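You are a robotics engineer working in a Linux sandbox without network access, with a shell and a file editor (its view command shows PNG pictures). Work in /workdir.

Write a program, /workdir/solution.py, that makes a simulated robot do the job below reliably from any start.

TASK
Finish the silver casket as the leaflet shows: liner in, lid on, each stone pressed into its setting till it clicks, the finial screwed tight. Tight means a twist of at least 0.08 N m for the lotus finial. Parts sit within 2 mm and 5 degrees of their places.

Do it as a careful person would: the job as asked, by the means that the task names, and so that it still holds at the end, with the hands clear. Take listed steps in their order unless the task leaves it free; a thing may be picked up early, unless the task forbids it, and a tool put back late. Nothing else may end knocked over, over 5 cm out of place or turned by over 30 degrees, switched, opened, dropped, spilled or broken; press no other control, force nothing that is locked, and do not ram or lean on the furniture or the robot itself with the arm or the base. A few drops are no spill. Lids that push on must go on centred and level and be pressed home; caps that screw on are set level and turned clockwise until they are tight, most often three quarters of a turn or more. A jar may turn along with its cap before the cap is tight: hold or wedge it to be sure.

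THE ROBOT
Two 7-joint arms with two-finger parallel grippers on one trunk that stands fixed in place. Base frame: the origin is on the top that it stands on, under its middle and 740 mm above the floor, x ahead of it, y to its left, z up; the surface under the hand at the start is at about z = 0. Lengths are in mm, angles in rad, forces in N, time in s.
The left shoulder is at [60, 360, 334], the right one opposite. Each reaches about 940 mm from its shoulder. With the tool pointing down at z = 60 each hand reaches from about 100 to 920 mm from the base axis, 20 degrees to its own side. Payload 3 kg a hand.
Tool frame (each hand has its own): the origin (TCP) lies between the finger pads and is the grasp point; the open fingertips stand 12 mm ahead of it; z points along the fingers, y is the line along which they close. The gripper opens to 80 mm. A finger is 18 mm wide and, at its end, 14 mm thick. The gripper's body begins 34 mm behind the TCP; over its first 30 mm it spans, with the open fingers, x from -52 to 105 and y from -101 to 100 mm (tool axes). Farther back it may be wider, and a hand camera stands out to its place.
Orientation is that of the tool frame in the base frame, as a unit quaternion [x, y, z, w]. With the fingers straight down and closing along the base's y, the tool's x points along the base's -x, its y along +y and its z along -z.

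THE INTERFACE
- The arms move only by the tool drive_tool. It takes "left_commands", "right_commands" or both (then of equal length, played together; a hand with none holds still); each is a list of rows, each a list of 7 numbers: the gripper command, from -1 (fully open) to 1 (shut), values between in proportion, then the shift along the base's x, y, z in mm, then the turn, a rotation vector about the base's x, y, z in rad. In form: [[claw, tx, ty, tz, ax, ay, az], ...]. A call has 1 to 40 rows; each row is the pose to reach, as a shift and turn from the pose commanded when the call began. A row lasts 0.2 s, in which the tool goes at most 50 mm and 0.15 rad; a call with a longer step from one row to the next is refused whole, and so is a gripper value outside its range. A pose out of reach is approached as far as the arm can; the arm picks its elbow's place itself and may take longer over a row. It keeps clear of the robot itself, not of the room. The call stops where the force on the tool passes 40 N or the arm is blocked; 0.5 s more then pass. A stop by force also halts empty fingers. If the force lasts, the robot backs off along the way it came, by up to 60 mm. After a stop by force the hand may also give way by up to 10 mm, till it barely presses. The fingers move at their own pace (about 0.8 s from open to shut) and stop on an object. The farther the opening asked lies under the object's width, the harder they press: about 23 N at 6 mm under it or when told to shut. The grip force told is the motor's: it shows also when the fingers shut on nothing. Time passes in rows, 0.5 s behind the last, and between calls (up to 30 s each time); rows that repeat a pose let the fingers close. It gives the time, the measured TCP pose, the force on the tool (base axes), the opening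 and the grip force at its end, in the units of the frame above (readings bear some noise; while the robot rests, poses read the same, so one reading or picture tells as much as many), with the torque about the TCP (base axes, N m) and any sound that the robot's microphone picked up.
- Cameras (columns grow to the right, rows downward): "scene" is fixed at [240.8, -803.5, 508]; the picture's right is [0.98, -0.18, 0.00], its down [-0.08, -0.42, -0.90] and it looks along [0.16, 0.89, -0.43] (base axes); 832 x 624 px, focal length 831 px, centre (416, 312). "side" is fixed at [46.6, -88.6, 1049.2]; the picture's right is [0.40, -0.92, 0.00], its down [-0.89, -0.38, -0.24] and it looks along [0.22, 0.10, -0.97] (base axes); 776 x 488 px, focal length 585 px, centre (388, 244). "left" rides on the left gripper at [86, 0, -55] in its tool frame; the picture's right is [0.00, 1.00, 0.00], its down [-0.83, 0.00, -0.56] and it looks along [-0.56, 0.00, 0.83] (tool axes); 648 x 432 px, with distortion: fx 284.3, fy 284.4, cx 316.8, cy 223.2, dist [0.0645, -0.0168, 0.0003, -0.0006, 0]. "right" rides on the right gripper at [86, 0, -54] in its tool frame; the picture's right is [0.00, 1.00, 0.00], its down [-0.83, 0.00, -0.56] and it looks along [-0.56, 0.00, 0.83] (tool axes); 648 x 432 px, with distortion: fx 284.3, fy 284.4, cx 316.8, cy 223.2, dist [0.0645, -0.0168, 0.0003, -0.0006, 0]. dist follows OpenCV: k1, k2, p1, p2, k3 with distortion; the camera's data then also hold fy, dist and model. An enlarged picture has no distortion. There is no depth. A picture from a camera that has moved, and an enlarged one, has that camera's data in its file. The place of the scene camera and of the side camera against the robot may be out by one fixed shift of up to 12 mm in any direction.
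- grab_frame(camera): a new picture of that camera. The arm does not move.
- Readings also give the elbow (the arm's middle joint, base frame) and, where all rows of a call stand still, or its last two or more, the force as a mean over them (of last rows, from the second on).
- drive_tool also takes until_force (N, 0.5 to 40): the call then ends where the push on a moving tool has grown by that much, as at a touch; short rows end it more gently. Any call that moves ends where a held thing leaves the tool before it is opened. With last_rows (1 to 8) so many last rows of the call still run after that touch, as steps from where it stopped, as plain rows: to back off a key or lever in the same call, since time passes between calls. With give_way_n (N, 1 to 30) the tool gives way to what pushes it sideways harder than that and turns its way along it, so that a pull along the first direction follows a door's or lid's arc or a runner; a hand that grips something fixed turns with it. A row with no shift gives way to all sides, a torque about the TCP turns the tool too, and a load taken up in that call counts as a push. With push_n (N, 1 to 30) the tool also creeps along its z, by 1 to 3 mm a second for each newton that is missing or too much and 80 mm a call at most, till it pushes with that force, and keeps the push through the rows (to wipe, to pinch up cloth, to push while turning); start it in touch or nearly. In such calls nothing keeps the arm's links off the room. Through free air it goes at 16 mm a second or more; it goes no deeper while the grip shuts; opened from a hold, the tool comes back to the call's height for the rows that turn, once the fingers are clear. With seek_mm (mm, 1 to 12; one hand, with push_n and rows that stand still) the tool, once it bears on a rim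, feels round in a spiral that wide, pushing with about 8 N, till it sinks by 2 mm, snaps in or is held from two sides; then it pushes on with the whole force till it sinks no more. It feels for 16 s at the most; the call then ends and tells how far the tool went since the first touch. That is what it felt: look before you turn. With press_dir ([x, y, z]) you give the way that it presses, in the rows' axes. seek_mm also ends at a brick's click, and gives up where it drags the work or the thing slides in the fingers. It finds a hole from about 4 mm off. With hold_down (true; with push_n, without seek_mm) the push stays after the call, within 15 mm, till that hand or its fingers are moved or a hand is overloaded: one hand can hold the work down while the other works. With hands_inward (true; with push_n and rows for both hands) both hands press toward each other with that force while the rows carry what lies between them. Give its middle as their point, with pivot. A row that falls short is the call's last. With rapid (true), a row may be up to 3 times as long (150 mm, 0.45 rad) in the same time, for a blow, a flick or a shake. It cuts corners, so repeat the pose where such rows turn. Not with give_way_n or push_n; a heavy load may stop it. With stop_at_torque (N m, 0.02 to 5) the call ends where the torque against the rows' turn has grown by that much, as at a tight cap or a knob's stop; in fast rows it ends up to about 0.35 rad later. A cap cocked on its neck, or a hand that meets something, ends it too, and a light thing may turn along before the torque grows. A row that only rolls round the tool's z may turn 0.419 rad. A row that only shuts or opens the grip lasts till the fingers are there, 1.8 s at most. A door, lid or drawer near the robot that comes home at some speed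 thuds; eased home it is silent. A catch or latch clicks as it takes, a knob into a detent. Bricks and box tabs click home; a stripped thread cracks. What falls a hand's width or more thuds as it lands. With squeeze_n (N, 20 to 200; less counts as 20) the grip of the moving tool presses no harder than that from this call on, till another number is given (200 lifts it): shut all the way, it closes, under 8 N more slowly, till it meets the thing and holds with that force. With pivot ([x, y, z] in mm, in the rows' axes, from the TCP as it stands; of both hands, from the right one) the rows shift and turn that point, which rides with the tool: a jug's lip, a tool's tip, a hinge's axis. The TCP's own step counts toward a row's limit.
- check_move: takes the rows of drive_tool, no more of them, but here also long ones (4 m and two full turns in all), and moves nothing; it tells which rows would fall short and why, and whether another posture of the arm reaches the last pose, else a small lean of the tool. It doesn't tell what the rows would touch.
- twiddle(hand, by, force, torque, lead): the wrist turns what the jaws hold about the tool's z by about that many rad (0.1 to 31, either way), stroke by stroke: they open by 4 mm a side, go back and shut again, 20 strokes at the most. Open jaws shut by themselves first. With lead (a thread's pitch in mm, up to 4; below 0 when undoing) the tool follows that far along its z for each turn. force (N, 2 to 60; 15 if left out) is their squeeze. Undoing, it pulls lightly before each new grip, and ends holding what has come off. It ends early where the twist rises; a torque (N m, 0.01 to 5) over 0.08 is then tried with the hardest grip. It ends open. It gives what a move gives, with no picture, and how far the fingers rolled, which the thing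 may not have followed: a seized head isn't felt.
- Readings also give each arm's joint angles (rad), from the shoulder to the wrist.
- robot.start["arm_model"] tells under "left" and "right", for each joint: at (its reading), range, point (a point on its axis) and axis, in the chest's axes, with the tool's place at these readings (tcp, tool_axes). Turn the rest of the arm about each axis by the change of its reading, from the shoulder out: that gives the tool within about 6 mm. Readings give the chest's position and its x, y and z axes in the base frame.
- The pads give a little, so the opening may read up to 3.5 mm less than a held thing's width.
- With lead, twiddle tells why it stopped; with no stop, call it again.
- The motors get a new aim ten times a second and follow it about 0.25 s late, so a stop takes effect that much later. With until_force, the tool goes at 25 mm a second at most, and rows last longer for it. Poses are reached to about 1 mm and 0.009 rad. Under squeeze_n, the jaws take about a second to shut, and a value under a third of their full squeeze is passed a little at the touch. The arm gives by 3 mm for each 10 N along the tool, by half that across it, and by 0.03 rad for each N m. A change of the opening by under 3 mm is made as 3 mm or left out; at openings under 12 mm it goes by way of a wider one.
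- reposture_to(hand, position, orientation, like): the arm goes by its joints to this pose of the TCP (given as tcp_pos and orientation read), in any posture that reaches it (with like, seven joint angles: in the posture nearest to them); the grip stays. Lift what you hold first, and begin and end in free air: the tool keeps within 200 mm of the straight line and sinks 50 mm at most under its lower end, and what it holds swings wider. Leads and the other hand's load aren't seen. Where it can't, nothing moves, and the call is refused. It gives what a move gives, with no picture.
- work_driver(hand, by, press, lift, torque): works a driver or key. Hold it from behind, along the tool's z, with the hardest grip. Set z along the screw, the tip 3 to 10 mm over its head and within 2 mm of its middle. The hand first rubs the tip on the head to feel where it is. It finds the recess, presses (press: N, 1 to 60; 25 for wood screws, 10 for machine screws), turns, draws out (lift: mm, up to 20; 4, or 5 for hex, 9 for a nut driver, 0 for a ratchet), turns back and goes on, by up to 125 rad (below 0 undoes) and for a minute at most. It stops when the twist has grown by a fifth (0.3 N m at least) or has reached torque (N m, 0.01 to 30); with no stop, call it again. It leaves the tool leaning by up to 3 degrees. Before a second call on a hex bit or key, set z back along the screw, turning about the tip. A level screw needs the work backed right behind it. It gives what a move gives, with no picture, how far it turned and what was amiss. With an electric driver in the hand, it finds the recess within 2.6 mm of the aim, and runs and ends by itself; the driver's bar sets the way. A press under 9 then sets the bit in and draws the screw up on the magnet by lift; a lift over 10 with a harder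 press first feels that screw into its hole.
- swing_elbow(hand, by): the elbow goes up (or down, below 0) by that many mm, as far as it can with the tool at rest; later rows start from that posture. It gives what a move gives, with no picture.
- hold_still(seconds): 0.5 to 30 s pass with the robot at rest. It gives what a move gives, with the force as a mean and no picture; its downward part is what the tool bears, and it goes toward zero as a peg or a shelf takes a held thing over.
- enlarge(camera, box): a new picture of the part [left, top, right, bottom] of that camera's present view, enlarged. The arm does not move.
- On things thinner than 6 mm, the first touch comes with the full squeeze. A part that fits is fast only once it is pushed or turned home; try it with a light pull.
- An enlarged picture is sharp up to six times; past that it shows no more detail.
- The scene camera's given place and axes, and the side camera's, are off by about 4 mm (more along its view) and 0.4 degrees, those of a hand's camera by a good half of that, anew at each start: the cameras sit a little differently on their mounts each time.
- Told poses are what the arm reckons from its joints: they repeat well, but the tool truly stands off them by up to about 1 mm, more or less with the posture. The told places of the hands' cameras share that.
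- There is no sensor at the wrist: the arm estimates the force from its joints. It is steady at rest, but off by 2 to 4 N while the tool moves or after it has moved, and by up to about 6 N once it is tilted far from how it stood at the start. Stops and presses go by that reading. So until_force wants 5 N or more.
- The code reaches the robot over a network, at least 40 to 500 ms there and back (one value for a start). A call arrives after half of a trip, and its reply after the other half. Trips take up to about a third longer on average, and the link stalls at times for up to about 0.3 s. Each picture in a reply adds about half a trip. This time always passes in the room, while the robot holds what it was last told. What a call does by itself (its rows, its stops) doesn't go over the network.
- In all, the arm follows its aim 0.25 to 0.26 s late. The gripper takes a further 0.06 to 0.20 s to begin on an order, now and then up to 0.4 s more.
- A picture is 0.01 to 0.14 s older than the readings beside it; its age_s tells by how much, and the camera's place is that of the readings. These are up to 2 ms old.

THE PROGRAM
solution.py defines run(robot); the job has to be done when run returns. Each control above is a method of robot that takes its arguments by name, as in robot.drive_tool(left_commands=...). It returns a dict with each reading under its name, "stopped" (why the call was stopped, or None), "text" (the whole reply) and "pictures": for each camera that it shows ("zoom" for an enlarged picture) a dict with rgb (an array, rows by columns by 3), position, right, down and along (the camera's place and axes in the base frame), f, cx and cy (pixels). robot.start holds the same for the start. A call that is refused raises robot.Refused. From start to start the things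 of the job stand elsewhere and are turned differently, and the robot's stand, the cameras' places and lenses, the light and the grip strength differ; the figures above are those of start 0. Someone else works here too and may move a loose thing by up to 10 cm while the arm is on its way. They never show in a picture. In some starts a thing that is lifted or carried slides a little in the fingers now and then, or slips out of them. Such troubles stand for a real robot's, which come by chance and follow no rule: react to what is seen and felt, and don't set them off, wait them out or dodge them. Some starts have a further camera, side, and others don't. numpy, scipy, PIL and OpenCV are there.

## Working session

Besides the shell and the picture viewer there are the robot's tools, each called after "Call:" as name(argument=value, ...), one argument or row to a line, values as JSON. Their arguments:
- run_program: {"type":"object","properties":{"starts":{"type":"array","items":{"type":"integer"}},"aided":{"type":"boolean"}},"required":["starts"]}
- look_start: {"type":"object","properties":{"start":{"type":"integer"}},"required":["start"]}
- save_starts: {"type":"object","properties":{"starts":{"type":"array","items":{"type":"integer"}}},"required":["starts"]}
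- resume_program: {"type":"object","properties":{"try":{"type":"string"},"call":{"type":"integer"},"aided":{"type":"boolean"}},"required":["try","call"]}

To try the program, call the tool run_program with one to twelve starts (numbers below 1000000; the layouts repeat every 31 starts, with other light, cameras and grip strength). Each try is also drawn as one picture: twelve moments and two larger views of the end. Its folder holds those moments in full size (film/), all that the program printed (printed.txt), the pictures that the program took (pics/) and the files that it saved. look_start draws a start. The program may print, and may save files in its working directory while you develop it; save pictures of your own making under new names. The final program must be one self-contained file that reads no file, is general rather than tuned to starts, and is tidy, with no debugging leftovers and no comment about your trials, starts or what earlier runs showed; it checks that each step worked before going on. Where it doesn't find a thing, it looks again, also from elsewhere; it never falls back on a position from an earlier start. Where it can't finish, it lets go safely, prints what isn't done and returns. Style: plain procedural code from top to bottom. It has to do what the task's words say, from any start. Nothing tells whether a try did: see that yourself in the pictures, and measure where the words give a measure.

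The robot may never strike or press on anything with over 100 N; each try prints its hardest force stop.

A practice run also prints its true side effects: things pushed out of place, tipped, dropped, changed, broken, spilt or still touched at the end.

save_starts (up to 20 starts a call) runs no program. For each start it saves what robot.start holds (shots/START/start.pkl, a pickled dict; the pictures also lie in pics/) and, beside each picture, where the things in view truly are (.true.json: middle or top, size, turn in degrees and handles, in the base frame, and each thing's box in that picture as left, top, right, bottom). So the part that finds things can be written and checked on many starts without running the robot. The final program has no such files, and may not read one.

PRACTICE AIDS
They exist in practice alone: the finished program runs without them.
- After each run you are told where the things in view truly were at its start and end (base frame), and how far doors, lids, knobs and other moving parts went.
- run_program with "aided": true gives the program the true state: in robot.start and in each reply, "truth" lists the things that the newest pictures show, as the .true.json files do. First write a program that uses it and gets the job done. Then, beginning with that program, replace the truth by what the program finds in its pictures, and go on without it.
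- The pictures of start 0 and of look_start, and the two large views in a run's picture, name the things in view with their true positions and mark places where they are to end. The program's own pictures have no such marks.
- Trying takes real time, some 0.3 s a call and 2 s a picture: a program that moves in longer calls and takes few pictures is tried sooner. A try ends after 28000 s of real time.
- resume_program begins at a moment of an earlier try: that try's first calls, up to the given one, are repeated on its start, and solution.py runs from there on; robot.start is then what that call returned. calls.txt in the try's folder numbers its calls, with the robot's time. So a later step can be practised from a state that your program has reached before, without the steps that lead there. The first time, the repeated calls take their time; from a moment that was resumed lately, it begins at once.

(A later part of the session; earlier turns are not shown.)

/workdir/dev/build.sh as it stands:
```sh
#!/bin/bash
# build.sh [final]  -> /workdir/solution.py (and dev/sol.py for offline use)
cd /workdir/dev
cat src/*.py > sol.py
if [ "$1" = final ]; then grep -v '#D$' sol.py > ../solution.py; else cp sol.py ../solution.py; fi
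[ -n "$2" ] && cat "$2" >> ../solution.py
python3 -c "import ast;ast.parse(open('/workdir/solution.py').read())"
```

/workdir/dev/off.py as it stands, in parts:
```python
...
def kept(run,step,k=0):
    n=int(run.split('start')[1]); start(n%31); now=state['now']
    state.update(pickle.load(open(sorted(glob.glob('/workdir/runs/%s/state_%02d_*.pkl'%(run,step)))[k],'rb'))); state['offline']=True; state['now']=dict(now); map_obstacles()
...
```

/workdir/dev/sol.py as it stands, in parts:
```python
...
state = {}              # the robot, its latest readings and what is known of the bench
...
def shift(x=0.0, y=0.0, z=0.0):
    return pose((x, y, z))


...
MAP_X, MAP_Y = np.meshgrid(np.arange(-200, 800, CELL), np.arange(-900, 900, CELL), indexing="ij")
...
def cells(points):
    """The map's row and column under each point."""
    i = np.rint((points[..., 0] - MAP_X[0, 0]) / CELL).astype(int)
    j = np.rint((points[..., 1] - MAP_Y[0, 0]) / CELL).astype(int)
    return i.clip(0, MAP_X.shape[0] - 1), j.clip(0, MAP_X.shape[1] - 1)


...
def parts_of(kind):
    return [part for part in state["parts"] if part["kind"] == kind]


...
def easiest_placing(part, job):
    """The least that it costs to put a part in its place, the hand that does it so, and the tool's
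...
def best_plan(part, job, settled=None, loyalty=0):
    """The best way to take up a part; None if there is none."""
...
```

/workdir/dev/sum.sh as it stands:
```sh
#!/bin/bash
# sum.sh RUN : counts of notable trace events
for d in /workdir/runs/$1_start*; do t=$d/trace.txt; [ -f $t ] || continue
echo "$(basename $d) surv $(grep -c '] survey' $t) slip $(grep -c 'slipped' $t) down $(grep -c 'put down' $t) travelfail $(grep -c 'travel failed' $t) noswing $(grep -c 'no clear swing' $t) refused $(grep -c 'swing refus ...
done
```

```bash
cd /workdir; for s in 77 80; do grep -B6 -A3 "blocked\|grip lost" runs/051_start$s/trace.txt | grep -v "swivel" | sed 's/  */ /g' | cut -c1-210; echo; done; sed -n '/^def grips/,/^def ways_down/p' dev/src/60_plan.py | head -5; grep -n "^def " dev/src/60_plan.py
```

```text
[1364] cannot reach left [ 28.21 -166.92 91.22] row 1 (row 1: the arm would meet the robot's body; short by 12.0 mm and 0.0 rad; no clear posture reaches the last pose fr
[1370] shape finial [ 134.01 -182.42 10.51 -37.26 90.51] [0.89]
[1370] finial scores [2.84, 2.48, 2.47, 2.46, 2.38, 2.32]
[1370] truth err finial [ 0.88 0.49 -0.64] yaw 7.74 tilt 90
[1370] plan finial [ 121.88 -170.51 10.36] ('l', 7.5, False, 316, -20, 55, 31)
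[1378] !! drive_tool None stopped in row 10 (left hand): the arm was blocked (arm near the robot's body); the commanded pose i
[1378] blocked [-0.51 -0.45 23.42]
[1403] no clear swing right [ 170. -760. 430.] 360
[1431] survey [('fin', 1.09, 121, -169), ('boa', 0.82, 284, -174)]

[1378] shape finial [317.49 -63.14 17.75 133.75 89.51] [0.84]
[1378] finial scores [2.47, 2.16, 2.1, 2.07, 2.06, 1.97]
[1378] truth err finial [ 0.03 -1.02 -0.1 ] yaw 9.75 tilt 90
[1378] plan finial [308.03 -49.02 17.9 ] ('l', 13.4, False, 304, 0, 0, 31)
[1392] gripped finial width 19.7 off [-0.08 0.35 -0.29]
[1394] !! drive_tool None stopped in row 6 (left hand): the held thing left the tool; the commanded pose is now the measured o
[1394] grip lost 0.0
[1421] no clear swing right [ 170. -760. 430.] 360
[1449] survey [('boa', 0.78, 288, -62), ('fin', 0.62, 308, -49)]
[1449] plan finial [307.5 -49.13 18.3 ] ('r', 10.7, False, 120, 40, -33, 31)

def grips(part, yaw_step, tilts=TILTS, gaps=(2.7, 1.3, 3.8)):
    """The ways to grip a part: the tool's pose, its opening, the tilt to let go at, a cost, and
    whether the part sits square enough in it to go straight to its place. A gap is the fingertips' height
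    over a small part's floor."""
    kind, T = part["kind"], part["pose"]
11:def width_along(part, axis):
18:def closing_yaws(part, step):
31:def pad_place(kind, slopes):
44:def resting_lean(kind, leaning):
51:def rested(part, T, floor):
58:def grips(part, yaw_step, tilts=TILTS, gaps=(2.7, 1.3, 3.8)):
93:def askew(part):
98:def askew_grips(part):
107:def hover_height(part):
111:def off_centre(part, options):
123:def symmetries(kind):
127:def reachable(hand, tools, costs, height):
140:def placings(hand, part, hold, job):
154:def seat(job):
158:def easiest_placing(part, job):
171:def ranked(part, job, options, settled, loyalty):
208:def best_plan(part, job, settled=None, loyalty=0):
222:def free_spots(hand, part, job):
235:def ways_down(job, tilt):
```

```bash
cd /workdir; dev/build.sh dev
```

```text
(no output)
```

Call:
run_program(
  starts=[85,86,87,88,89,121,91,106],
  aided=true,
)

```text
start 85: the program ran to its end; ended at 1456 s after 902 calls; force stops 0; side effects: none; picture: runs/056_start85/film.png
truly, at the start (base frame, mm): velvet liner middle [315.0, 245.0, 14.0], turned 173.0 degrees; casket lid middle [235.0, 357.0, 16.0], turned 13.0 degrees; oval turquoise middle [254.0, -193.0, 14.0], turned -156.0 degrees; oval turquoise middle [130.0, -173.0, 6.0], turned -7.0 degrees; square amethyst middle [185.0, -237.0, 5.0], turned 60.0 degrees; square amethyst middle [403.0, 67.0, 5.0], turned 12.0 degrees; round garnet middle [424.0, 30.0, 5.0], turned 151.0 degrees; round garnet middle [401.0, -32.0, 5.0], turned 23.0 degrees; round garnet middle [313.0, -115.0, 13.0], turned -141.0 degrees; round garnet middle [375.0, 24.0, 5.0], turned -160.0 degrees; lotus finial middle [166.0, -54.0, 11.0], turned 152.0 degrees; leaflet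 middle [566.0, 20.0, 133.0], turned -88.0 degrees; leaflet middle [564.0, -510.0, 133.0], turned -90.0 degrees; teal-stone link middle [353.0, -342.0, 25.0], turned -90.0 degrees; teal-stone link middle [293.0, -342.0, 25.0], turned -90.0 degrees; link rest middle [290.0, -342.0, 7.0], turned -90.0 degrees
truly, at the end (base frame, mm): velvet liner middle [264.0, 60.0, 30.0], turned -90.0 degrees; casket lid middle [264.0, 59.0, 62.0], turned 91.0 degrees; oval turquoise middle [264.0, 28.0, 62.0], turned -89.0 degrees; oval turquoise middle [263.0, 90.0, 62.0], turned 91.0 degrees; square amethyst middle [292.0, 60.0, 61.0], turned -180.0 degrees; square amethyst middle [236.0, 59.0, 61.0], turned -179.0 degrees; round garnet middle [292.0, 106.0, 61.0], turned 170.0 degrees; round garnet middle [234.0, 105.0, 61.0], turned 170.0 degrees; round garnet middle [293.0, 14.0, 61.0], turned 123.0 degrees; round garnet middle [235.0, 13.0, 61.0], turned -112.0 degrees; lotus finial middle [264.0, 59.0, 87.0], turned 114.0 degrees; teal-stone link middle [353.0, -342.0, 25.0], turned -90.0 degrees; leaflet middle [564.0, -510.0, 133.0], turned -90.0 degrees; teal-stone link middle [293.0, -342.0, 25.0], turned -90.0 degrees; link rest middle [290.0, -342.0, 7.0], turned -90.0 degrees

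start 86: the program ran to its end; ended at 1286 s after 861 calls; force stops 0; side effects: none; picture: runs/056_start86/film.png
truly, at the start (base frame, mm): velvet liner middle [126.0, 75.0, 14.0], turned -172.0 degrees; casket lid middle [339.0, 240.0, 16.0], turned -178.0 degrees; oval turquoise middle [203.0, 206.0, 6.0], turned -6.0 degrees; oval turquoise middle [354.0, 27.0, 6.0], turned 112.0 degrees; square amethyst middle [390.0, -60.0, 5.0], turned -173.0 degrees; square amethyst middle [187.0, -230.0, 5.0], turned 91.0 degrees; round garnet middle [350.0, 161.0, 5.0], turned 176.0 degrees; round garnet middle [240.0, 186.0, 5.0], turned 158.0 degrees; round garnet middle [125.0, -22.0, 5.0], turned 144.0 degrees; round garnet middle [354.0, -262.0, 5.0], turned 7.0 degrees; lotus finial middle [391.0, -175.0, 11.0], turned -20.0 degrees; leaflet middle [547.0, 3.0, 133.0], turned -86.0 degrees; silver casket middle [263.0, 60.0, 32.0], turned -90.0 degrees; hand file middle [309.0, 584.0, 8.0], turned 8.0 degrees
truly, at the end (base frame, mm): velvet liner middle [263.0, 60.0, 30.0], turned -90.0 degrees; casket lid middle [263.0, 60.0, 62.0], turned 91.0 degrees; oval turquoise middle [262.0, 91.0, 62.0], turned -91.0 degrees; oval turquoise middle [264.0, 29.0, 62.0], turned 88.0 degrees; square amethyst middle [235.0, 60.0, 61.0], turned -179.0 degrees; square amethyst middle [291.0, 61.0, 61.0], turned 1.0 degrees; round garnet middle [293.0, 15.0, 61.0], turned 172.0 degrees; round garnet middle [235.0, 14.0, 61.0], turned 139.0 degrees; round garnet middle [233.0, 106.0, 61.0], turned 119.0 degrees; round garnet middle [291.0, 107.0, 61.0], turned 128.0 degrees; lotus finial middle [263.0, 60.0, 87.0], turned 52.0 degrees; teal-stone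 link middle [353.0, -342.0, 25.0], turned -90.0 degrees; leaflet middle [564.0, -510.0, 133.0], turned -90.0 degrees; teal-stone link middle [293.0, -342.0, 25.0], turned -90.0 degrees; link rest middle [290.0, -342.0, 7.0], turned -90.0 degrees

start 87: the program ran to its end; ended at 1774 s after 905 calls; force stops 0; side effects: none; picture: runs/056_start87/film.png
truly, at the start (base frame, mm): velvet liner middle [401.0, 204.0, 14.0], turned -93.0 degrees; casket lid middle [322.0, 333.0, 16.0], turned 180.0 degrees; oval turquoise middle [213.0, 290.0, 6.0], turned -113.0 degrees; oval turquoise middle [424.0, 95.0, 6.0], turned -167.0 degrees; square amethyst middle [360.0, 113.0, 5.0], turned 155.0 degrees; square amethyst middle [93.0, -113.0, 5.0], turned 81.0 degrees; round garnet middle [150.0, 130.0, 5.0], turned -116.0 degrees; round garnet middle [354.0, 80.0, 5.0], turned 33.0 degrees; round garnet middle [352.0, -138.0, 5.0], turned -96.0 degrees; lotus finial middle [240.0, -96.0, 19.0], turned 165.0 degrees; leaflet middle [583.0, 240.0, 133.0], turned -91.0 degrees; sorting board middle [283.0, -25.0, 4.0], turned -90.0 degrees; hand file middle [309.0, 684.0, 8.0], turned 8.0 degrees; silver casket middle [263.0, 160.0, 32.0], turned -90.0 degrees; leaflet middle [594.0, 830.0, 133.0], turned -90.0 degrees
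truly, at the end (base frame, mm): velvet liner middle [263.0, 160.0, 30.0], turned 90.0 degrees; casket lid middle [263.0, 160.0, 62.0], turned 90.0 degrees; oval turquoise middle [262.0, 191.0, 62.0], turned -90.0 degrees; oval turquoise middle [263.0, 129.0, 62.0], turned -90.0 degrees; square amethyst middle [291.0, 160.0, 61.0], turned -180.0 degrees; square amethyst middle [235.0, 160.0, 61.0], turned 90.0 degrees; round garnet middle [234.0, 114.0, 61.0], turned 93.0 degrees; round garnet middle [291.0, 206.0, 61.0], turned -136.0 degrees; round garnet middle [233.0, 206.0, 61.0], turned 57.0 degrees; round garnet middle [292.0, 114.0, 61.0], turned -94.0 degrees; lotus finial middle [263.0, 160.0, 87.0], turned 98.0 degrees; leaflet middle [583.0, 240.0, 133.0], turned -91.0 degrees; leaflet middle [564.0, -410.0, 133.0], turned -90.0 degrees; teal-stone link middle [353.0, -242.0, 25.0], turned -90.0 degrees

start 88: the program ran to its end; ended at 1496 s after 914 calls; force stops 0; side effects: none; picture: runs/056_start88/film.png
truly, at the start (base frame, mm): velvet liner middle [103.0, 109.0, 14.0], turned 64.0 degrees; casket lid middle [250.0, 366.0, 16.0], turned 0.0 degrees; oval turquoise middle [419.0, -135.0, 6.0], turned -147.0 degrees; oval turquoise middle [393.0, -13.0, 6.0], turned -20.0 degrees; square amethyst middle [418.0, 25.0, 5.0], turned 50.0 degrees; square amethyst middle [258.0, 192.0, 5.0], turned -101.0 degrees; round garnet middle [186.0, -216.0, 5.0], turned 72.0 degrees; round garnet middle [337.0, -236.0, 5.0], turned -15.0 degrees; round garnet middle [263.0, -139.0, 13.0], turned -88.0 degrees; round garnet middle [375.0, 123.0, 5.0], turned 88.0 degrees; lotus finial middle [139.0, -59.0, 10.0], turned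 122.0 degrees; leaflet middle [564.0, -510.0, 133.0], turned -90.0 degrees; leaflet middle [575.0, 160.0, 133.0], turned -97.0 degrees; teal-stone link middle [353.0, -342.0, 25.0], turned -90.0 degrees; teal-stone link middle [293.0, -342.0, 25.0], turned -90.0 degrees; link rest middle [290.0, -342.0, 7.0], turned -90.0 degrees
truly, at the end (base frame, mm): velvet liner middle [263.0, 60.0, 30.0], turned -90.0 degrees; casket lid middle [263.0, 60.0, 62.0], turned -89.0 degrees; oval turquoise middle [263.0, 29.0, 62.0], turned -89.0 degrees; oval turquoise middle [262.0, 91.0, 62.0], turned 92.0 degrees; square amethyst middle [291.0, 61.0, 61.0], turned -89.0 degrees; square amethyst middle [235.0, 60.0, 61.0], turned -179.0 degrees; round garnet middle [235.0, 13.0, 61.0], turned 26.0 degrees; round garnet middle [291.0, 107.0, 61.0], turned 107.0 degrees; round garnet middle [293.0, 15.0, 61.0], turned -166.0 degrees; round garnet middle [233.0, 105.0, 61.0], turned 81.0 degrees; lotus finial middle [263.0, 60.0, 87.0], turned 118.0 degrees; leaflet middle [575.0, 160.0, 133.0], turned -97.0 degrees; teal-stone link middle [353.0, -342.0, 25.0], turned -90.0 degrees; leaflet middle [564.0, -510.0, 133.0], turned -90.0 degrees; teal-stone link middle [293.0, -342.0, 25.0], turned -90.0 degrees

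start 89: the program ran to its end; ended at 1532 s after 952 calls; force stops 0; side effects: none; picture: runs/056_start89/film.png
truly, at the start (base frame, mm): velvet liner middle [270.0, 212.0, 14.0], turned 1.0 degrees; casket lid middle [197.0, 355.0, 16.0], turned -66.0 degrees; oval turquoise middle [411.0, 147.0, 6.0], turned -83.0 degrees; oval turquoise middle [163.0, 45.0, 6.0], turned 110.0 degrees; square amethyst middle [149.0, 197.0, 5.0], turned 158.0 degrees; square amethyst middle [390.0, -268.0, 5.0], turned -178.0 degrees; round garnet middle [369.0, 13.0, 5.0], turned 28.0 degrees; round garnet middle [85.0, 5.0, 5.0], turned 106.0 degrees; round garnet middle [418.0, -53.0, 5.0], turned 51.0 degrees; round garnet middle [242.0, -112.0, 13.0], turned -156.0 degrees; lotus finial middle [63.0, -126.0, 11.0], turned 75.0 degrees; leaflet middle [593.0, -3.0, 133.0], turned -81.0 degrees; teal-stone link middle [353.0, -342.0, 25.0], turned -90.0 degrees; sorting board middle [280.0, -137.0, 4.0], turned -99.0 degrees; leaflet middle [594.0, 730.0, 133.0], turned -90.0 degrees; teal-stone link middle [293.0, -342.0, 25.0], turned -90.0 degrees
truly, at the end (base frame, mm): velvet liner middle [262.0, 60.0, 30.0], turned 91.0 degrees; casket lid middle [263.0, 60.0, 62.0], turned -89.0 degrees; oval turquoise middle [262.0, 91.0, 62.0], turned -88.0 degrees; oval turquoise middle [263.0, 29.0, 62.0], turned -89.0 degrees; square amethyst middle [235.0, 60.0, 61.0], turned -179.0 degrees; square amethyst middle [291.0, 61.0, 61.0], turned 91.0 degrees; round garnet middle [235.0, 14.0, 61.0], turned -137.0 degrees; round garnet middle [293.0, 15.0, 61.0], turned 129.0 degrees; round garnet middle [233.0, 106.0, 61.0], turned -138.0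 degrees; round garnet middle [291.0, 107.0, 61.0], turned 115.0 degrees; lotus finial middle [263.0, 60.0, 87.0], turned 96.0 degrees; teal-stone link middle [353.0, -342.0, 25.0], turned -90.0 degrees; leaflet middle [564.0, -510.0, 133.0], turned -90.0 degrees; teal-stone link middle [293.0, -342.0, 25.0], turned -90.0 degrees; link rest middle [290.0, -342.0, 7.0], turned -90.0 degrees

start 121: the program ran to its end; ended at 3795 s after 2262 calls; force stops 0; side effects: none; picture: runs/056_start121/film.png
truly, at the start (base frame, mm): velvet liner middle [425.0, 551.0, 14.0], turned -83.0 degrees; casket lid middle [102.0, 658.0, 16.0], turned 80.0 degrees; oval turquoise middle [345.0, 194.0, 10.0], turned 154.0 degrees; oval turquoise middle [252.0, 335.0, 14.0], turned 168.0 degrees; square amethyst middle [64.0, 217.0, 5.0], turned -44.0 degrees; square amethyst middle [383.0, 427.0, 5.0], turned 18.0 degrees; round garnet middle [454.0, 464.0, 5.0], turned -174.0 degrees; round garnet middle [417.0, 454.0, 5.0], turned -27.0 degrees; round garnet middle [167.0, 518.0, 5.0], turned 29.0 degrees; round garnet middle [260.0, 136.0, 5.0], turned -163.0 degrees; lotus finial middle [392.0, 156.0, 11.0], turned 21.0 degrees; leaflet middle [564.0, -110.0, 133.0], turned -90.0 degrees; leaflet middle [600.0, 369.0, 133.0], turned -88.0 degrees; silver casket middle [263.0, 460.0, 32.0], turned -90.0 degrees; teal-stone link middle [353.0, 58.0, 25.0], turned -90.0 degrees; teal-stone link middle [293.0, 58.0, 25.0], turned -90.0 degrees
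truly, at the end (base frame, mm): velvet liner middle [264.0, 459.0, 30.0], turned 90.0 degrees; casket lid middle [264.0, 460.0, 62.0], turned 90.0 degrees; oval turquoise middle [264.0, 491.0, 62.0], turned 90.0 degrees; oval turquoise middle [264.0, 429.0, 62.0], turned -89.0 degrees; square amethyst middle [236.0, 459.0, 61.0], turned 90.0 degrees; square amethyst middle [292.0, 460.0, 61.0], turned 0.0 degrees; round garnet middle [293.0, 506.0, 61.0], turned 39.0 degrees; round garnet middle [235.0, 505.0, 61.0], turned 124.0 degrees; round garnet middle [495.0, 405.0, 5.0], turned 102.0 degrees; round garnet middle [235.0, 413.0, 61.0], turned 150.0 degrees; lotus finial middle [392.0, 156.0, 11.0], turned 21.0 degrees; leaflet middle [600.0, 369.0, 133.0], turned -88.0 degrees; leaflet middle [564.0, -110.0, 133.0], turned -90.0 degrees
Stopped: the garnet would not go in its place. Not done: garnet, finial

start 91: the program ran to its end; ended at 1480 s after 926 calls; force stops 0; side effects: none; picture: runs/056_start91/film.png
truly, at the start (base frame, mm): velvet liner middle [132.0, 50.0, 14.0], turned -107.0 degrees; casket lid middle [333.0, 319.0, 16.0], turned -84.0 degrees; oval turquoise middle [133.0, 165.0, 6.0], turned 15.0 degrees; oval turquoise middle [239.0, -218.0, 6.0], turned 17.0 degrees; square amethyst middle [367.0, 78.0, 5.0], turned 156.0 degrees; square amethyst middle [90.0, -123.0, 5.0], turned -96.0 degrees; round garnet middle [27.0, -99.0, 5.0], turned -108.0 degrees; round garnet middle [193.0, -149.0, 6.0], turned 58.0 degrees; round garnet middle [357.0, 118.0, 5.0], turned 75.0 degrees; round garnet middle [418.0, -224.0, 5.0], turned -96.0 degrees; lotus finial middle [293.0, 208.0, 11.0], turned 65.0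 degrees; leaflet middle [570.0, 47.0, 133.0], turned -74.0 degrees; leaflet middle [594.0, 730.0, 133.0], turned -90.0 degrees; hand file middle [309.0, 584.0, 8.0], turned 8.0 degrees; silver casket middle [263.0, 60.0, 32.0], turned -90.0 degrees; sorting board middle [301.0, -135.0, 4.0], turned -97.0 degrees
truly, at the end (base frame, mm): velvet liner middle [263.0, 60.0, 30.0], turned 90.0 degrees; casket lid middle [262.0, 61.0, 62.0], turned 91.0 degrees; oval turquoise middle [262.0, 92.0, 62.0], turned -91.0 degrees; oval turquoise middle [263.0, 30.0, 62.0], turned 90.0 degrees; square amethyst middle [234.0, 60.0, 61.0], turned -180.0 degrees; square amethyst middle [290.0, 61.0, 61.0], turned 1.0 degrees; round garnet middle [292.0, 15.0, 61.0], turned 43.0 degrees; round garnet middle [233.0, 106.0, 61.0], turned -78.0 degrees; round garnet middle [234.0, 14.0, 61.0], turned 98.0 degrees; round garnet middle [291.0, 107.0, 61.0], turned 75.0 degrees; lotus finial middle [262.0, 61.0, 87.0], turned -49.0 degrees; teal-stone link middle [353.0, -342.0, 25.0], turned -90.0 degrees; leaflet middle [564.0, -510.0, 133.0], turned -90.0 degrees; teal-stone link middle [293.0, -342.0, 25.0], turned -90.0 degrees

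start 106: the program ran to its end; ended at 1657 s after 1109 calls; force stops 0; side effects: none; picture: runs/056_start106/film.png
truly, at the start (base frame, mm): velvet liner middle [255.0, 202.0, 14.0], turned 5.0 degrees; casket lid middle [46.0, 164.0, 16.0], turned 140.0 degrees; oval turquoise middle [245.0, -315.0, 6.0], turned 152.0 degrees; oval turquoise middle [265.0, -234.0, 14.0], turned 165.0 degrees; square amethyst middle [335.0, -206.0, 5.0], turned -153.0 degrees; square amethyst middle [248.0, -168.0, 13.0], turned 125.0 degrees; round garnet middle [83.0, -126.0, 5.0], turned 81.0 degrees; round garnet middle [393.0, -208.0, 5.0], turned 65.0 degrees; round garnet middle [359.0, -225.0, 5.0], turned -83.0 degrees; round garnet middle [167.0, -154.0, 13.0], turned 124.0 degrees; lotus finial middle [376.0, -67.0, 11.0], turned -43.0 degrees; leaflet middle [557.0, 76.0, 133.0], turned -92.0 degrees; leaflet middle [514.0, -560.0, 133.0], turned -90.0 degrees; teal-stone link middle [303.0, -392.0, 25.0], turned -90.0 degrees; teal-stone link middle [243.0, -392.0, 25.0], turned -90.0 degrees; link rest middle [240.0, -392.0, 7.0], turned -90.0 degrees
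truly, at the end (base frame, mm): velvet liner middle [212.0, 11.0, 30.0], turned 90.0 degrees; casket lid middle [213.0, 11.0, 62.0], turned 91.0 degrees; oval turquoise middle [213.0, -20.0, 62.0], turned 91.0 degrees; oval turquoise middle [212.0, 42.0, 62.0], turned -89.0 degrees; square amethyst middle [185.0, 10.0, 61.0], turned 91.0 degrees; square amethyst middle [241.0, 11.0, 61.0], turned -180.0 degrees; round garnet middle [183.0, 56.0, 61.0], turned 5.0 degrees; round garnet middle [241.0, 57.0, 61.0], turned 70.0 degrees; round garnet middle [184.0, -36.0, 61.0], turned -157.0 degrees; round garnet middle [242.0, -35.0, 61.0], turned 10.0 degrees; lotus finial middle [213.0, 11.0, 87.0], turned -143.0 degrees; leaflet middle [557.0, 76.0, 133.0], turned -92.0 degrees; teal-stone link middle [303.0, -392.0, 25.0], turned -90.0 degrees; leaflet middle [514.0, -560.0, 133.0], turned -90.0 degrees
```

```bash
cd /workdir; dev/sum.sh 056; grep -h "finial down\|seek" runs/056_*/trace.txt | cut -c1-60,140-200 | tr '\n' ';'; echo; grep -n "plan garnet\|slipped\|put down\|pressed\|] survey\|gripped\|!! " runs/056_start121/trace.txt | sed 's/  */ /g' | cut -c1-170 | awk -F'[][]' '$2>700' | head -90
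```

```text
056_start106 surv 3 slip 1 down 6 travelfail 0 noswing 4 refused 2 short 0 pressF 0 blocked 0 None 0 slid>1.6 0 thud 1 pop 0 maxpress 16.6
056_start121 surv 20 slip 6 down 10 travelfail 3 noswing 21 refused 28 short 0 pressF 0 blocked 1 None 28 slid>1.6 0 thud 4 pop 0 maxpress 30.4
056_start85 surv 1 slip 0 down 5 travelfail 2 noswing 4 refused 1 short 0 pressF 0 blocked 0 None 0 slid>1.6 0 thud 0 pop 0 maxpress 17.8
056_start86 surv 1 slip 0 down 4 travelfail 0 noswing 1 refused 0 short 0 pressF 0 blocked 0 None 0 slid>1.6 0 thud 0 pop 0 maxpress 15.6
056_start87 surv 2 slip 0 down 5 travelfail 0 noswing 2 refused 0 short 0 pressF 0 blocked 0 None 0 slid>1.6 0 thud 0 pop 0 maxpress 16.1
056_start88 surv 1 slip 0 down 5 travelfail 0 noswing 1 refused 0 short 0 pressF 0 blocked 0 None 0 slid>1.6 0 thud 0 pop 0 maxpress 15.8
056_start89 surv 2 slip 0 down 7 travelfail 0 noswing 2 refused 0 short 0 pressF 0 blocked 0 None 0 slid>1.6 0 thud 0 pop 0 maxpress 15.8
056_start91 surv 1 slip 0 down 5 travelfail 0 noswing 1 refused 3 short 0 pressF 0 blocked 0 None 0 slid>1.6 0 thud 0 pop 0 maxpress 15.8
[1479] finial down [ 0.03 -1.21  5.47];[1271] finial down [0.18 0.39 6.74];[1278] seek stopped in row 2 (left hand): it sank and bears 1.92  0.99  5.04];[1110] finial down [ 0.45 -0.56  5.1 ];[1595] finial down [-0.54 -0.16  4.99];[1318] finial down [-0.02  0.43  6.15];[1323] seek stopped in row 2 (left hand): it sank and bears 2.32  2.43  4.05];[1354] finial down [ 0.86 -0.52  5.75];[1300] finial down [ 0.09 -0.12  7.86];[1308] seek stopped in row 2 (right hand): it sank and bears1.29 3.18 4.36];
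113:[708] survey [('fin', 1.14, 393, 156), ('boa', 0.8, 282, 274), ('tur', 0.66, 416, 610), ('tur', 0.6, 252, 338), ('gar', 0.57, 454, 464), ('ame', 0.56, 384, 426), ('ga
121:[768] gripped turquoise width 19.8 off [-0.38 -0.18 0.47]
136:[821] put down [414.12 699.34 0. 80.02 0. ] tilt 0
144:[879] gripped turquoise width 20.1 off [-0.14 -0.13 -0.08]
160:[941] !! drive_tool snap 
162:[941] pressed True [ 0.01 0.11 -0.24] [-0.5 0.3 15.8]
175:[1013] gripped turquoise width 17.9 off [ 0.1 -0.04 -0.04]
179:[1040] put down [423.99 220.58 0. -0. 0. ] tilt 40
188:[1111] gripped turquoise width 20.1 off [-0.17 -0.25 -0.14]
203:[1162] put down [445.96 679.74 0. -79.7 0. ] tilt 0
211:[1210] gripped turquoise width 20.1 off [ 0.28 -0.21 -0.22]
215:[1224] !! reposture_to thud stopped (left hand): the held thing left the tool; the commanded pose is now the measured one
216:[1224] slipped
219:[1282] survey [('fin', 1.05, 393, 156), ('boa', 0.83, 284, 274), ('tur', 0.75, 408, 716), ('gar', 0.59, 262, 136), ('gar', 0.59, 454, 464), ('gar', 0.58, 416, 454), (
227:[1342] gripped turquoise width 18.6 off [ 0.23 0.3 -0.13]
229:[1383] put down [ 264.29 749.91 8.76 -133.06 90. ] tilt 55
234:[1417] gripped turquoise width 20.1 off [-0.28 0.12 0.26]
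236:[1440] put down [268.09 746.18 0. -72.13 0. ] tilt -20
241:[1468] gripped turquoise width 20.1 off [ 0.13 -0.3 0.15]
255:[1527] !! drive_tool snap 
257:[1527] pressed True [0.41 0.01 0.11] [-0.6 -0.1 12.5]
272:[1595] gripped amethyst width 12.2 off [ 0.3 -0.04 0.06]
277:[1622] put down [447.47 324.34 0. -89.72 0. ] tilt 48
283:[1677] gripped amethyst width 11.8 off [ 0.22 -0.56 0.38]
285:[1688] !! reposture_to thud stopped (left hand): the held thing left the tool; the commanded pose is now the measured one
286:[1688] slipped
288:[1736] survey [('fin', 1.14, 393, 156), ('boa', 0.82, 284, 274), ('ame', 0.58, 420, 596), ('gar', 0.57, 454, 464), ('ame', 0.57, 384, 426), ('gar', 0.56, 260, 136), (
296:[1794] gripped amethyst width 11.8 off [-0.04 -0.36 -0.05]
297:[1798] !! drive_tool None stopped in row 3 (left hand): the held thing left the tool; the commanded pose is now the measured o
298:[1798] slipped
300:[1854] survey [('fin', 1.05, 393, 156), ('boa', 0.83, 284, 274), ('gar', 0.59, 416, 454), ('gar', 0.59, 452, 464), ('gar', 0.58, 262, 136), ('ame', 0.56, 420, 596), (
308:[1913] gripped amethyst width 11.8 off [ 0.03 0.15 -0.32]
316:[1942] !! drive_tool None stopped in row 1 (left hand): the arm was blocked (arm near the robot's body); the commanded pose is
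323:[1970] !! drive_tool snap 
325:[1970] pressed True [ 0.37 0.54 -0.35] [ 0.2 -0.2 20.6]
338:[2020] gripped amethyst width 11.8 off [ 0.01 0.04 -0.24]
364:[2103] !! drive_tool snap 
366:[2103] pressed True [ 0.92 0.11 -0.52] [-0.7 -1. 11.5]
367:[2105] plan garnet [416. 454. 5.] ('l', 1.2, True, 30, 0, 0, 22)
372:[2126] plan garnet [417.26 453.52 4.8 ] ('l', 1.2, True, 30, 0, 0, 22)
373:[2144] gripped garnet width 10.6 off [-0.17 0.28 0.91]
389:[2205] !! drive_tool snap 
391:[2205] pressed True [ 0.21 0.07 -0.22] [-1.5 0.2 8.8]
392:[2207] plan garnet [452. 464. 5.] ('l', 0.7, True, 15, 0, 0, 22)
397:[2228] plan garnet [453.9 463.48 4.78] ('l', 0.8, True, 15, 0, 0, 22)
398:[2246] gripped garnet width 10.6 off [-0.11 -0.28 -0.07]
413:[2301] !! drive_tool snap 
415:[2301] pressed True [-0.15 -0.03 -0.67] [-1.7 -1.1 11.2]
416:[2303] plan garnet [262. 136. 5.] ('l', 2.4, True, 285, -10, -10, 22)
420:[2325] plan garnet [260.12 135.51 4.98] ('l', 2.4, True, 285, -10, -10, 22)
421:[2344] gripped garnet width 9.9 off [0.76 0.1 0.07]
440:[2413] !! drive_tool snap 
442:[2413] pressed True [-0.6 0.65 -0.14] [-1.8 -0.8 30.4]
443:[2415] plan garnet [168. 518. 5.] ('l', 7.4, False, 90, 48, 48, 22)
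448:[2440] plan garnet [166.67 517.35 4.67] ('l', 7.5, False, 90, 48, 48, 22)
449:[2454] gripped garnet width 10.3 off [ 0.03 -0.46 -0.21]
451:[2477] put down [ 395.6 652.59 0. -158.08 0. ] tilt 48
452:[2477] plan garnet [395.6 652.59 5. ] ('l', 0.2, True, 285, 0, 0, 22)
455:[2498] plan garnet [396.29 652.5 4.8 ] ('l', 0.2, True, 285, 0, 0, 22)
456:[2511] gripped garnet width 9.9 off [-0.19 0.09 0.13]
459:[2522] !! reposture_to thud stopped (left hand): the held thing left the tool; the commanded pose is now the measured one
460:[2522] slipped
462:[2570] survey [('fin', 1.13, 393, 156), ('boa', 0.82, 284, 274), ('gar', 0.57, 494, 406)]
463:[2570] plan garnet [494. 406. 5.] None
467:[2599] plan garnet [494.56 404.99 5.04] None
469:[2664] survey [('fin', 1.05, 393, 156), ('boa', 0.83, 284, 274), ('gar', 0.56, 494, 406)]
470:[2664] plan garnet [494. 406. 5.] None
473:[2693] plan garnet [494.79 405.14 5.04] None
474:[2750] survey [('fin', 1.13, 393, 156), ('boa', 0.82, 284, 274), ('gar', 0.57, 494, 406)]
475:[2750] plan garnet [494. 406. 5.] None
478:[2779] plan garnet [494.94 405.09 4.94] None
480:[2847] survey [('fin', 1.06, 393, 156), ('boa', 0.83, 284, 274), ('gar', 0.56, 494, 406)]
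481:[2847] plan garnet [494. 406. 5.] None
484:[2879] plan garnet [494.77 405.03 4.94] None
485:[2934] survey [('fin', 1.12, 393, 156), ('boa', 0.82, 284, 274), ('gar', 0.56, 494, 406)]
486:[2934] plan garnet [494. 406. 5.] None
490:[2963] plan garnet [494.85 405. 4.95] None
492:[3030] survey [('fin', 1.04, 393, 156), ('boa', 0.83, 284, 274), ('gar', 0.57, 494, 406)]
493:[3030] plan garnet [494. 406. 5.] None
496:[3059] plan garnet [494.77 405.13 4.95] None
497:[3114] survey [('fin', 1.14, 393, 156), ('boa', 0.82, 284, 274), ('gar', 0.58, 494, 406)]
498:[3114] plan garnet [494. 406. 5.] None
502:[3143] plan garnet [494.71 405.09 5. ] None
504:[3209] survey [('fin', 1.05, 393, 156), ('boa', 0.83, 284, 274), ('gar', 0.59, 494, 406)]
505:[3209] plan garnet [494. 406. 5.] None
508:[3240] plan garnet [494.72 405.01 5.03] None
510:[3300] survey [('fin', 1.13, 393, 156), ('boa', 0.82, 284, 274), ('gar', 0.58, 494, 406)]
511:[3300] plan garnet [494. 406. 5.] None
515:[3329] plan garnet [494.73 405.01 5.03] None
517:[3392] survey [('fin', 1.06, 393, 156), ('boa', 0.83, 284, 274), ('gar', 0.56, 494, 406)]
```

```bash
cd /workdir; cat dev/src/60_plan.py
```

```text
# ---------------------------------------------------------------- planning grips

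ROUND = ("lid", "garnet", "finial")         # gripped on a round part, from any side
# Where a part is gripped: the height of that point on its axis, how far ahead of the TCP the
# point is best held, and how far at the most.
GRIPS = {"liner": (22, 0, 8), "lid": (19, 7, 10), "finial": (16, 6.5, 10), **dict.fromkeys(STONES, (3.15, 6, 12.2))}
HOVER = {"liner": 90, "lid": 70, **dict.fromkeys(CORNERS, 45)}     # a part is measured from that high over its grip
TILTS = (0, 10, 20, 30, 40, 48, 55, -10, -20, -27, -33)


def width_along(part, axis):
    """The part's width where it is gripped, along an axis of the base frame."""
    if part["kind"] in CORNERS:
        return np.ptp(corners(part) @ axis)
    return {"liner": 6.0, "lid": 16.0}[part["kind"]]


def closing_yaws(part, step):
    """The tool's headings for gripping a part, each with how far the pads then are from square."""
    kind, R = part["kind"], part["pose"][:3, :3]
    if kind in ROUND:
        first = R[:, 2] if abs(R[2, 2]) < 0.97 else np.array([1, 0, 0])
    else:
        first = R[:, np.abs(R[2, :2]).argmin()]
    for yaw in np.degrees(np.arctan2(first[1], first[0])) + np.arange(0, 360, step):
        across = np.abs(turn(z=yaw)[:3, 1] @ R)
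        square = np.hypot(*across[:2]) if kind in ROUND else across[0] if kind == "liner" else across[:2].max()
        yield yaw, np.degrees(np.arccos(min(square, 1)))


def pad_place(kind, slopes):
    """Where on the pads (across, ahead) to hold a part so that at each tilt the fingertips keep a gap
    to the floor, which lies so far under the gripped point, and the hand's body stays off it."""
    across = np.arange(-6, 6.1, 1)
    ahead = np.full(len(across), GRIPS[kind][1], float)
    for tilt, floor, gap in slopes:
        down = -downward(0, tilt)[2, :3]
        depth = max(FINGERTIP * down[2] + 8.4 * abs(down[0]) + gap, (HAND_BODY @ down).max() + min(gap + 1.5, 2.8))
        ahead = np.maximum(ahead, (depth - across * down[0] - floor) / down[2])
    best = (ahead + 0.25 * np.abs(across) + 9 * (ahead >= GRIPS[kind][2])).argmin()
    return across[best], ahead[best]


def resting_lean(kind, leaning):
    """The lean at which a part comes to rest when it is let go at this lean."""
    if kind == "finial":
        return 0 if leaning < 17 else 90
    return 0 if leaning < 38 else 90 if leaning < 103 else 180


def rested(part, T, floor):
    """The pose in which a part comes to rest on a floor when it is let go at T."""
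    centre, axis = middle(dict(part, pose=T)), unit(np.cross((0, 0, 1), T[:3, 2]))
    T = shift(*centre) @ turn(*axis * (resting_lean(part["kind"], lean(T)) - lean(T))) @ shift(*-centre) @ T
    return above(T, floor - corners(part, T)[:, 2].min())


def grips(part, yaw_step, tilts=TILTS, gaps=(2.7, 1.3, 3.8)):
    """The ways to grip a part: the tool's pose, its opening, the tilt to let go at, a cost, and
    whether the part sits square enough in it to go straight to its place. A gap is the fingertips' height
    over a small part's floor."""
    kind, T = part["kind"], part["pose"]
    point = apply(T, (0, 0, GRIPS[kind][0]))
    solid, upright = corners(part), lean(T) < 8
    for yaw, skew in closing_yaws(part, yaw_step):
        axis = turn(z=yaw)[:3, 1]
        if kind == "liner" and skew > 16:
            continue
        lengthwise = kind != "turquoise" or abs(axis @ T[:3, 1]) > 0.7
        opening = width_along(part, axis) + (10 if kind in CORNERS else 20)
        for tilt in tilts:
            for after in TILTS if tilts is TILTS and not upright else [tilt]:
                spin = turn(*axis * (after - tilt))[:3, :3]
                leaning = np.degrees(np.arccos(np.clip(spin[2] @ T[:3, 2], -1, 1)))
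                rest = resting_lean(kind, leaning)
                if after != tilt and rest >= max(resting_lean(kind, lean(T)), 1):
                    continue
                for gap in gaps if kind in CORNERS else (0,):
                    spot = point + (0, 0, max(gap - 2.7, 0))        # a shallow grip takes the part higher up
                    floors = [((spot - solid) @ up).max() if gap else 14 if kind == "liner" else 5 for up in ((0, 0, 1), spin[2])]
                    across, ahead = pad_place(kind, [(tilt, floors[0], gap), (after, floors[1], -2)])     # it may drop a little
                    final = upright and skew < 3 and lengthwise and gap in (0, 2.7)
                    cost = skew / 12 + (abs(tilt) + abs(after)) / 60 + 0.4 * (tilt < -25) + 0.4 * (after < -25) + max(gap - 3.3, 0)
                    if upright:
                        cost += 0.3 * (gap == 1.3)
                    else:
                        cost += rest / 10 + max(leaning - rest - 8, 0) / 10 + 2 * (not lengthwise) + 0.6 * max(ahead - 9, 0)
                    if ahead < GRIPS[kind][2]:
                        yield dict(tool=shift(*spot) @ downward(yaw, tilt) @ shift(-across, 0, -ahead),
                                   opening=opening, after=after, final=final, cost=cost)


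def askew(part):
    """Whether the part is a liner or a lid that leans on something."""
    return part["kind"] not in CORNERS and lean(part["pose"]) >= 8


def askew_grips(part):
    """The ways to grip a leaning box: as if it lay level, or the liner across its outer walls."""
    liner = part["kind"] == "liner"
    for grip in grips(dict(part, pose=np.eye(4)), 90 if liner else 15):
        for way in [grip] + [dict(grip, tool=turn(z=90) @ grip["tool"], opening=80, final=False)] * liner:
            T = part["pose"] @ way["tool"]
            yield dict(way, tool=T, cost=way["cost"] + (180 - lean(T)) / 20 + 4 * abs(T[2, 1]))


def hover_height(part):
    return HOVER[part["kind"]] + 0.7 * lean(part["pose"]) * askew(part)


def off_centre(part, options):
    """The grips shifted aside, so that one closing finger sweeps the part over the level floor to the other."""
    floor = corners(part)[:, 2].min()
    for grip in options:
        for share in (0, 0.5, -0.5, 1, -1):
            offset = share * (82 - max(grip["opening"], 20)) / 2
            T = grip["tool"] @ shift(y=offset)
            if abs(state["heights"][2][cells(T[:3, 3])] - floor) < 3:
                yield dict(grip, tool=T, opening=min(grip["opening"] + 2 * abs(offset), 80), final=False,
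                           cost=grip["cost"] + 2 * abs(share))


def symmetries(kind):
    return range(0, 360, {"garnet": 15, "finial": 15, "amethyst": 90}.get(kind, 180))


def reachable(hand, tools, costs, height):
    """The tool poses that the hand reaches from that height over them, easiest first: the cost,
    the number of the pose and the posture at that height."""
    usable = np.flatnonzero(np.isfinite(costs))
    if not len(usable):
        return []
    targets = np.array(tools)[usable]
    q, effort = postures(hand, shift(z=height) @ targets)
    lower_q, reached = solve_joints(hand, targets, q, 10, relax=0.03)
    effort[~reached | (arm_clearance(hand, lower_q) < 0)] = np.inf
    return sorted([(costs[i] + effort[k], i, q[k]) for k, i in enumerate(usable) if np.isfinite(effort[k])], key=lambda o: o[0])


def placings(hand, part, hold, job):
    """The ways to put a part, held like that, in its place, easiest first: the cost, the tool's
    pose, and the posture and height from which the tool comes down."""
    tools = [seat(job) @ shift(z=job["proud"]) @ turn(z=by) @ inverse(hold) for by in symmetries(part["kind"])]
    opening = width_along(part, (part["pose"] @ inverse(hold))[:3, 1]) + 5
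    costs = body_crowding(tools) + (finger_crowding(shift(z=1) @ tools, opening) if part["kind"] in STONES else 0)
    ways = []
    for height in (HOVER[part["kind"]], CEILING - tools[0][2, 3]):
        ways = [(cost, tools[i], q, height) for cost, i, q in reachable(hand, tools, costs, height)] or ways
        if ways and ways[0][2][5] > 0:
            break
    return ways


def seat(job):
    return job["host"]["pose"] @ shift(*job["at"])


def easiest_placing(part, job):
    """The least that it costs to put a part in its place, the hand that does it so, and the tool's
    tilt: none, but for a stone whose setting lies close under a shoulder."""
    seated = dict(part, pose=seat(job))
    map_obstacles(without=part)
    for tilt in (0, -10, -20) if part["kind"] in STONES else (0,):
        holds = [inverse(grip["tool"]) @ seat(job) for grip in grips(seated, 45, [tilt]) if grip["final"]][:4]
        ways = [(way[0], hand, tilt) for hand in HANDS for hold in holds for way in placings(hand, seated, hold, job)]
        if ways:
            return min(ways)
    raise Stuck(f"neither hand reaches the {part['kind']}'s place")


def ranked(part, job, options, settled, loyalty):
    """The best few of the grips, each with the hand and the posture for it. Loyalty is the cost of
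    turning the settled hand from where it is."""
    options = [dict(option, final=option["final"] and option["after"] == job["tilt"]) for option in options]
    sunk = np.clip(state["heights"][2][cells(middle(part))] - corners(part)[:, 2].min(), 0, 1.2)
    tools = shift(z=sunk) @ np.array([option["tool"] for option in options])    # a part rests on its floor
    openings = np.array([np.ceil(option["opening"] / 2) * 2 for option in options])
    detour = 4 + 1.5 * job["detours"]           # the cost of putting the part down on the way
    costs = np.array([option["cost"] + detour * (not option["final"]) for option in options]) + body_crowding(tools)
    costs[clearance(shift(z=hover_height(part) / 2) @ tools, HAND_BODY, 2) < 0] = np.inf
    for opening in set(openings[np.isfinite(costs)]):
        same = np.isfinite(costs) & (openings == opening)
        costs[same] += finger_crowding(tools[same], opening, shutting=True)
    found = []
    for hand in HANDS:
        extra = 0.7 * state["parked"][hand] + np.zeros(len(options))
        if settled:
            extra += [loyalty * (min(apart(tool(hand), T)[1] / 12, 1) if hand == settled else 2) for T in tools]
        order = np.argsort(costs + extra)
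        ways = []
        for batch in (order[:60], order[60:240], order[240:1200:4]):
            if not ways or ways[0][0] > (costs + extra)[batch].min(initial=np.inf) + 2:
                ways += reachable(hand, tools, np.where(np.isin(np.arange(len(order)), batch), costs + extra, np.inf), hover_height(part))
                ways.sort(key=lambda way: way[0])
        for cost, i, q in ways[:14]:
            if any(plan["cost"] < cost for plan in found):
                break
            plan = dict(options[i], hand=hand, q=q)
            if plan["final"]:
                ends = placings(hand, part, inverse(plan["tool"]) @ part["pose"], job)
                effort = (ends[0][0] - job["ease"]) / 2 if ends else np.inf
                plan["final"] = effort < detour
                cost += min(effort, detour)
            found.append(dict(plan, cost=cost))
    return sorted(found, key=lambda plan: plan["cost"])


def best_plan(part, job, settled=None, loyalty=0):
    """The best way to take up a part; None if there is none."""
    map_obstacles(without=part)
    if askew(part):
        return next(iter(ranked(part, job, list(askew_grips(part)), settled, loyalty)), None)
    options = list(grips(part, 15))
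    found = ranked(part, job, options, settled, loyalty)
    if not found or found[0]["cost"] > min(option["cost"] for option in options) + 15:
        found += ranked(part, job, options[:1] + list(off_centre(part, grips(part, 7.5))), settled, loyalty)
    if not found:
        found = ranked(part, job, options[:1] + list(off_centre(part, grips(part, 4, np.arange(-37, 57, 1.5), (1.3, 3.8, 5.6)))), settled, loyalty)
    return min(found, key=lambda plan: plan["cost"], default=None)


def free_spots(hand, part, job):
    """Open, level places on the bench where this hand can leave a part for the hand that sets it."""
    heights = state["heights"][2]
    room = np.maximum(distance_within((heights < 1) & (MAP_X > 0)), distance_within(np.abs(heights - 8) < 1) - 30)
    room -= 18 if part["kind"] in CORNERS else 44
    scores = np.minimum(room, 32) / 8 + np.minimum(distance_within(heights < 35), 115) / 40
    scores -= np.hypot(MAP_X - seat(job)[0, 3], MAP_Y - seat(job)[1, 3]) / 400
    for arm in (hand, job["setter"]):
        scores -= np.maximum(np.abs(np.hypot(MAP_X - 60, MAP_Y - 360 * SIDE[arm]) - 540) - 150, 0) / 30
    scores[room < 3] = -np.inf
    return [(MAP_X[at], MAP_Y[at], float(heights[at]), -scores[at]) for at in peaks(scores, 10, 55, -20)]


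def ways_down(job, tilt):
    """The tool poses and postures for leaving the held part on a free spot, the tool at that tilt;
    first those after which the part is easiest to take up again."""
    hand, part, hold = state["held"]
    map_obstacles(without=part)
    tools, costs, floors = [], [], []
    for x, y, z, cost in free_spots(hand, part, job):
        for T in (downward(yaw, tilt) for yaw in range(0, 360, 20)):
            centre = middle(dict(part, pose=T @ hold))
            lowest = min(apply(T, points)[:, 2].min() - gap
                         for points, gap in ((corners(part, hold), 0), (finger_points(0), 0.6), (HAND_BODY, 2.6)))
            tools.append(shift(x - centre[0], y - centre[1], z - lowest) @ T)
            outward = unit(np.array([x - 60, y - 360 * SIDE[hand]]))
            costs.append(cost + 2 * abs((T @ hold)[:2, 2] @ outward + 0.3))     # a lying part's top to the side
            floors.append(z)
    if not tools:
        return []
    costs = (costs + body_crowding(tools) + finger_crowding(tools, float(reading(hand, "width")) + 12)
             + crowding(tools, corners(part, hold), ((4, -1, np.inf), (16, -1, 1))))
    found = []
    for cost, i, q in reachable(hand, tools, costs, 25):
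        if len(found) == 20 or len(found) > 3 and min(way[0] for way in found) < cost / 2 + 1.5:
            break
        if not any(np.less(apart(tools[i], way[1]), (30, 50)).all() for way in found):
            part["pose"] = rested(part, tools[i] @ hold, floors[i])
            plan = best_plan(part, job)
            found.append((cost / 2 + (plan["cost"] if plan else 50), tools[i], q))
    trace("ways down", [(round(float(way[0]), 1), *way[1][:2, 3].round().astype(int).tolist()) for way in sorted(found, key=lambda way: way[0])[:4]], len(found))  #D
    return [way[1:] for way in sorted(found, key=lambda way: way[0])]
```

```bash
cd /workdir/dev; ls ../runs/056_start121/state_*; cat > _e.py <<'EOF'
from off import *
kept('056_start121',9)
g=[p for p in parts_of('garnet') if not p.get('set')][0]; g['pose']=shift(494.8,405.1,0)
job=dict(kind='garnet',host=parts_of('lid')[0],at=state['steps'][0][2],proud=1.5,detours=1)
job["ease"], job["setter"], job["tilt"] = easiest_placing(g, job)
t=time.time(); print(best_plan(g,job),time.time()-t)
i,j=cells(np.array([494.8,405.1,0]))
print(state['ground'][i-2:i+10,j], MAP_X[i-2:i+10,j]); print(state['heights'][2][i-2:i+10,j])
EOF
python3 _e.py; ls ../runs/056_start121/pics | tail -5; python3 - <<'EOF'
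import cv2,glob,numpy as np
fs=sorted(glob.glob('/workdir/runs/056_start121/pics/*zoom*.png'),key=lambda f:int(f.split('/')[-1].split('_')[0]))[-3:]
cv2.imwrite('/workdir/v/a.png',np.hstack([cv2.resize(cv2.imread(f),(450,340)) for f in fs]))
EOF
```

```text
../runs/056_start121/state_00_97.20.pkl
../runs/056_start121/state_01_168.50.pkl
../runs/056_start121/state_02_319.50.pkl
../runs/056_start121/state_03_942.50.pkl
../runs/056_start121/state_04_1528.90.pkl
../runs/056_start121/state_05_1971.50.pkl
../runs/056_start121/state_06_2105.00.pkl
../runs/056_start121/state_07_2206.80.pkl
../runs/056_start121/state_08_2303.00.pkl
../runs/056_start121/state_09_2414.60.pkl
None 5.005303144454956
[ 0.    0.    0.    0.    0.    0.08  3.58  7.08 10.58 14.08 17.58 21.08] [490. 492. 494. 496. 498. 500. 502. 504. 506. 508. 510. 512.]
[ 0.    0.    0.    0.    0.18  3.68  7.17 10.67 14.17 17.67 21.17 24.67]
975_zoom.png
977_zoom.json
977_zoom.png
978_zoom.json
978_zoom.png
```

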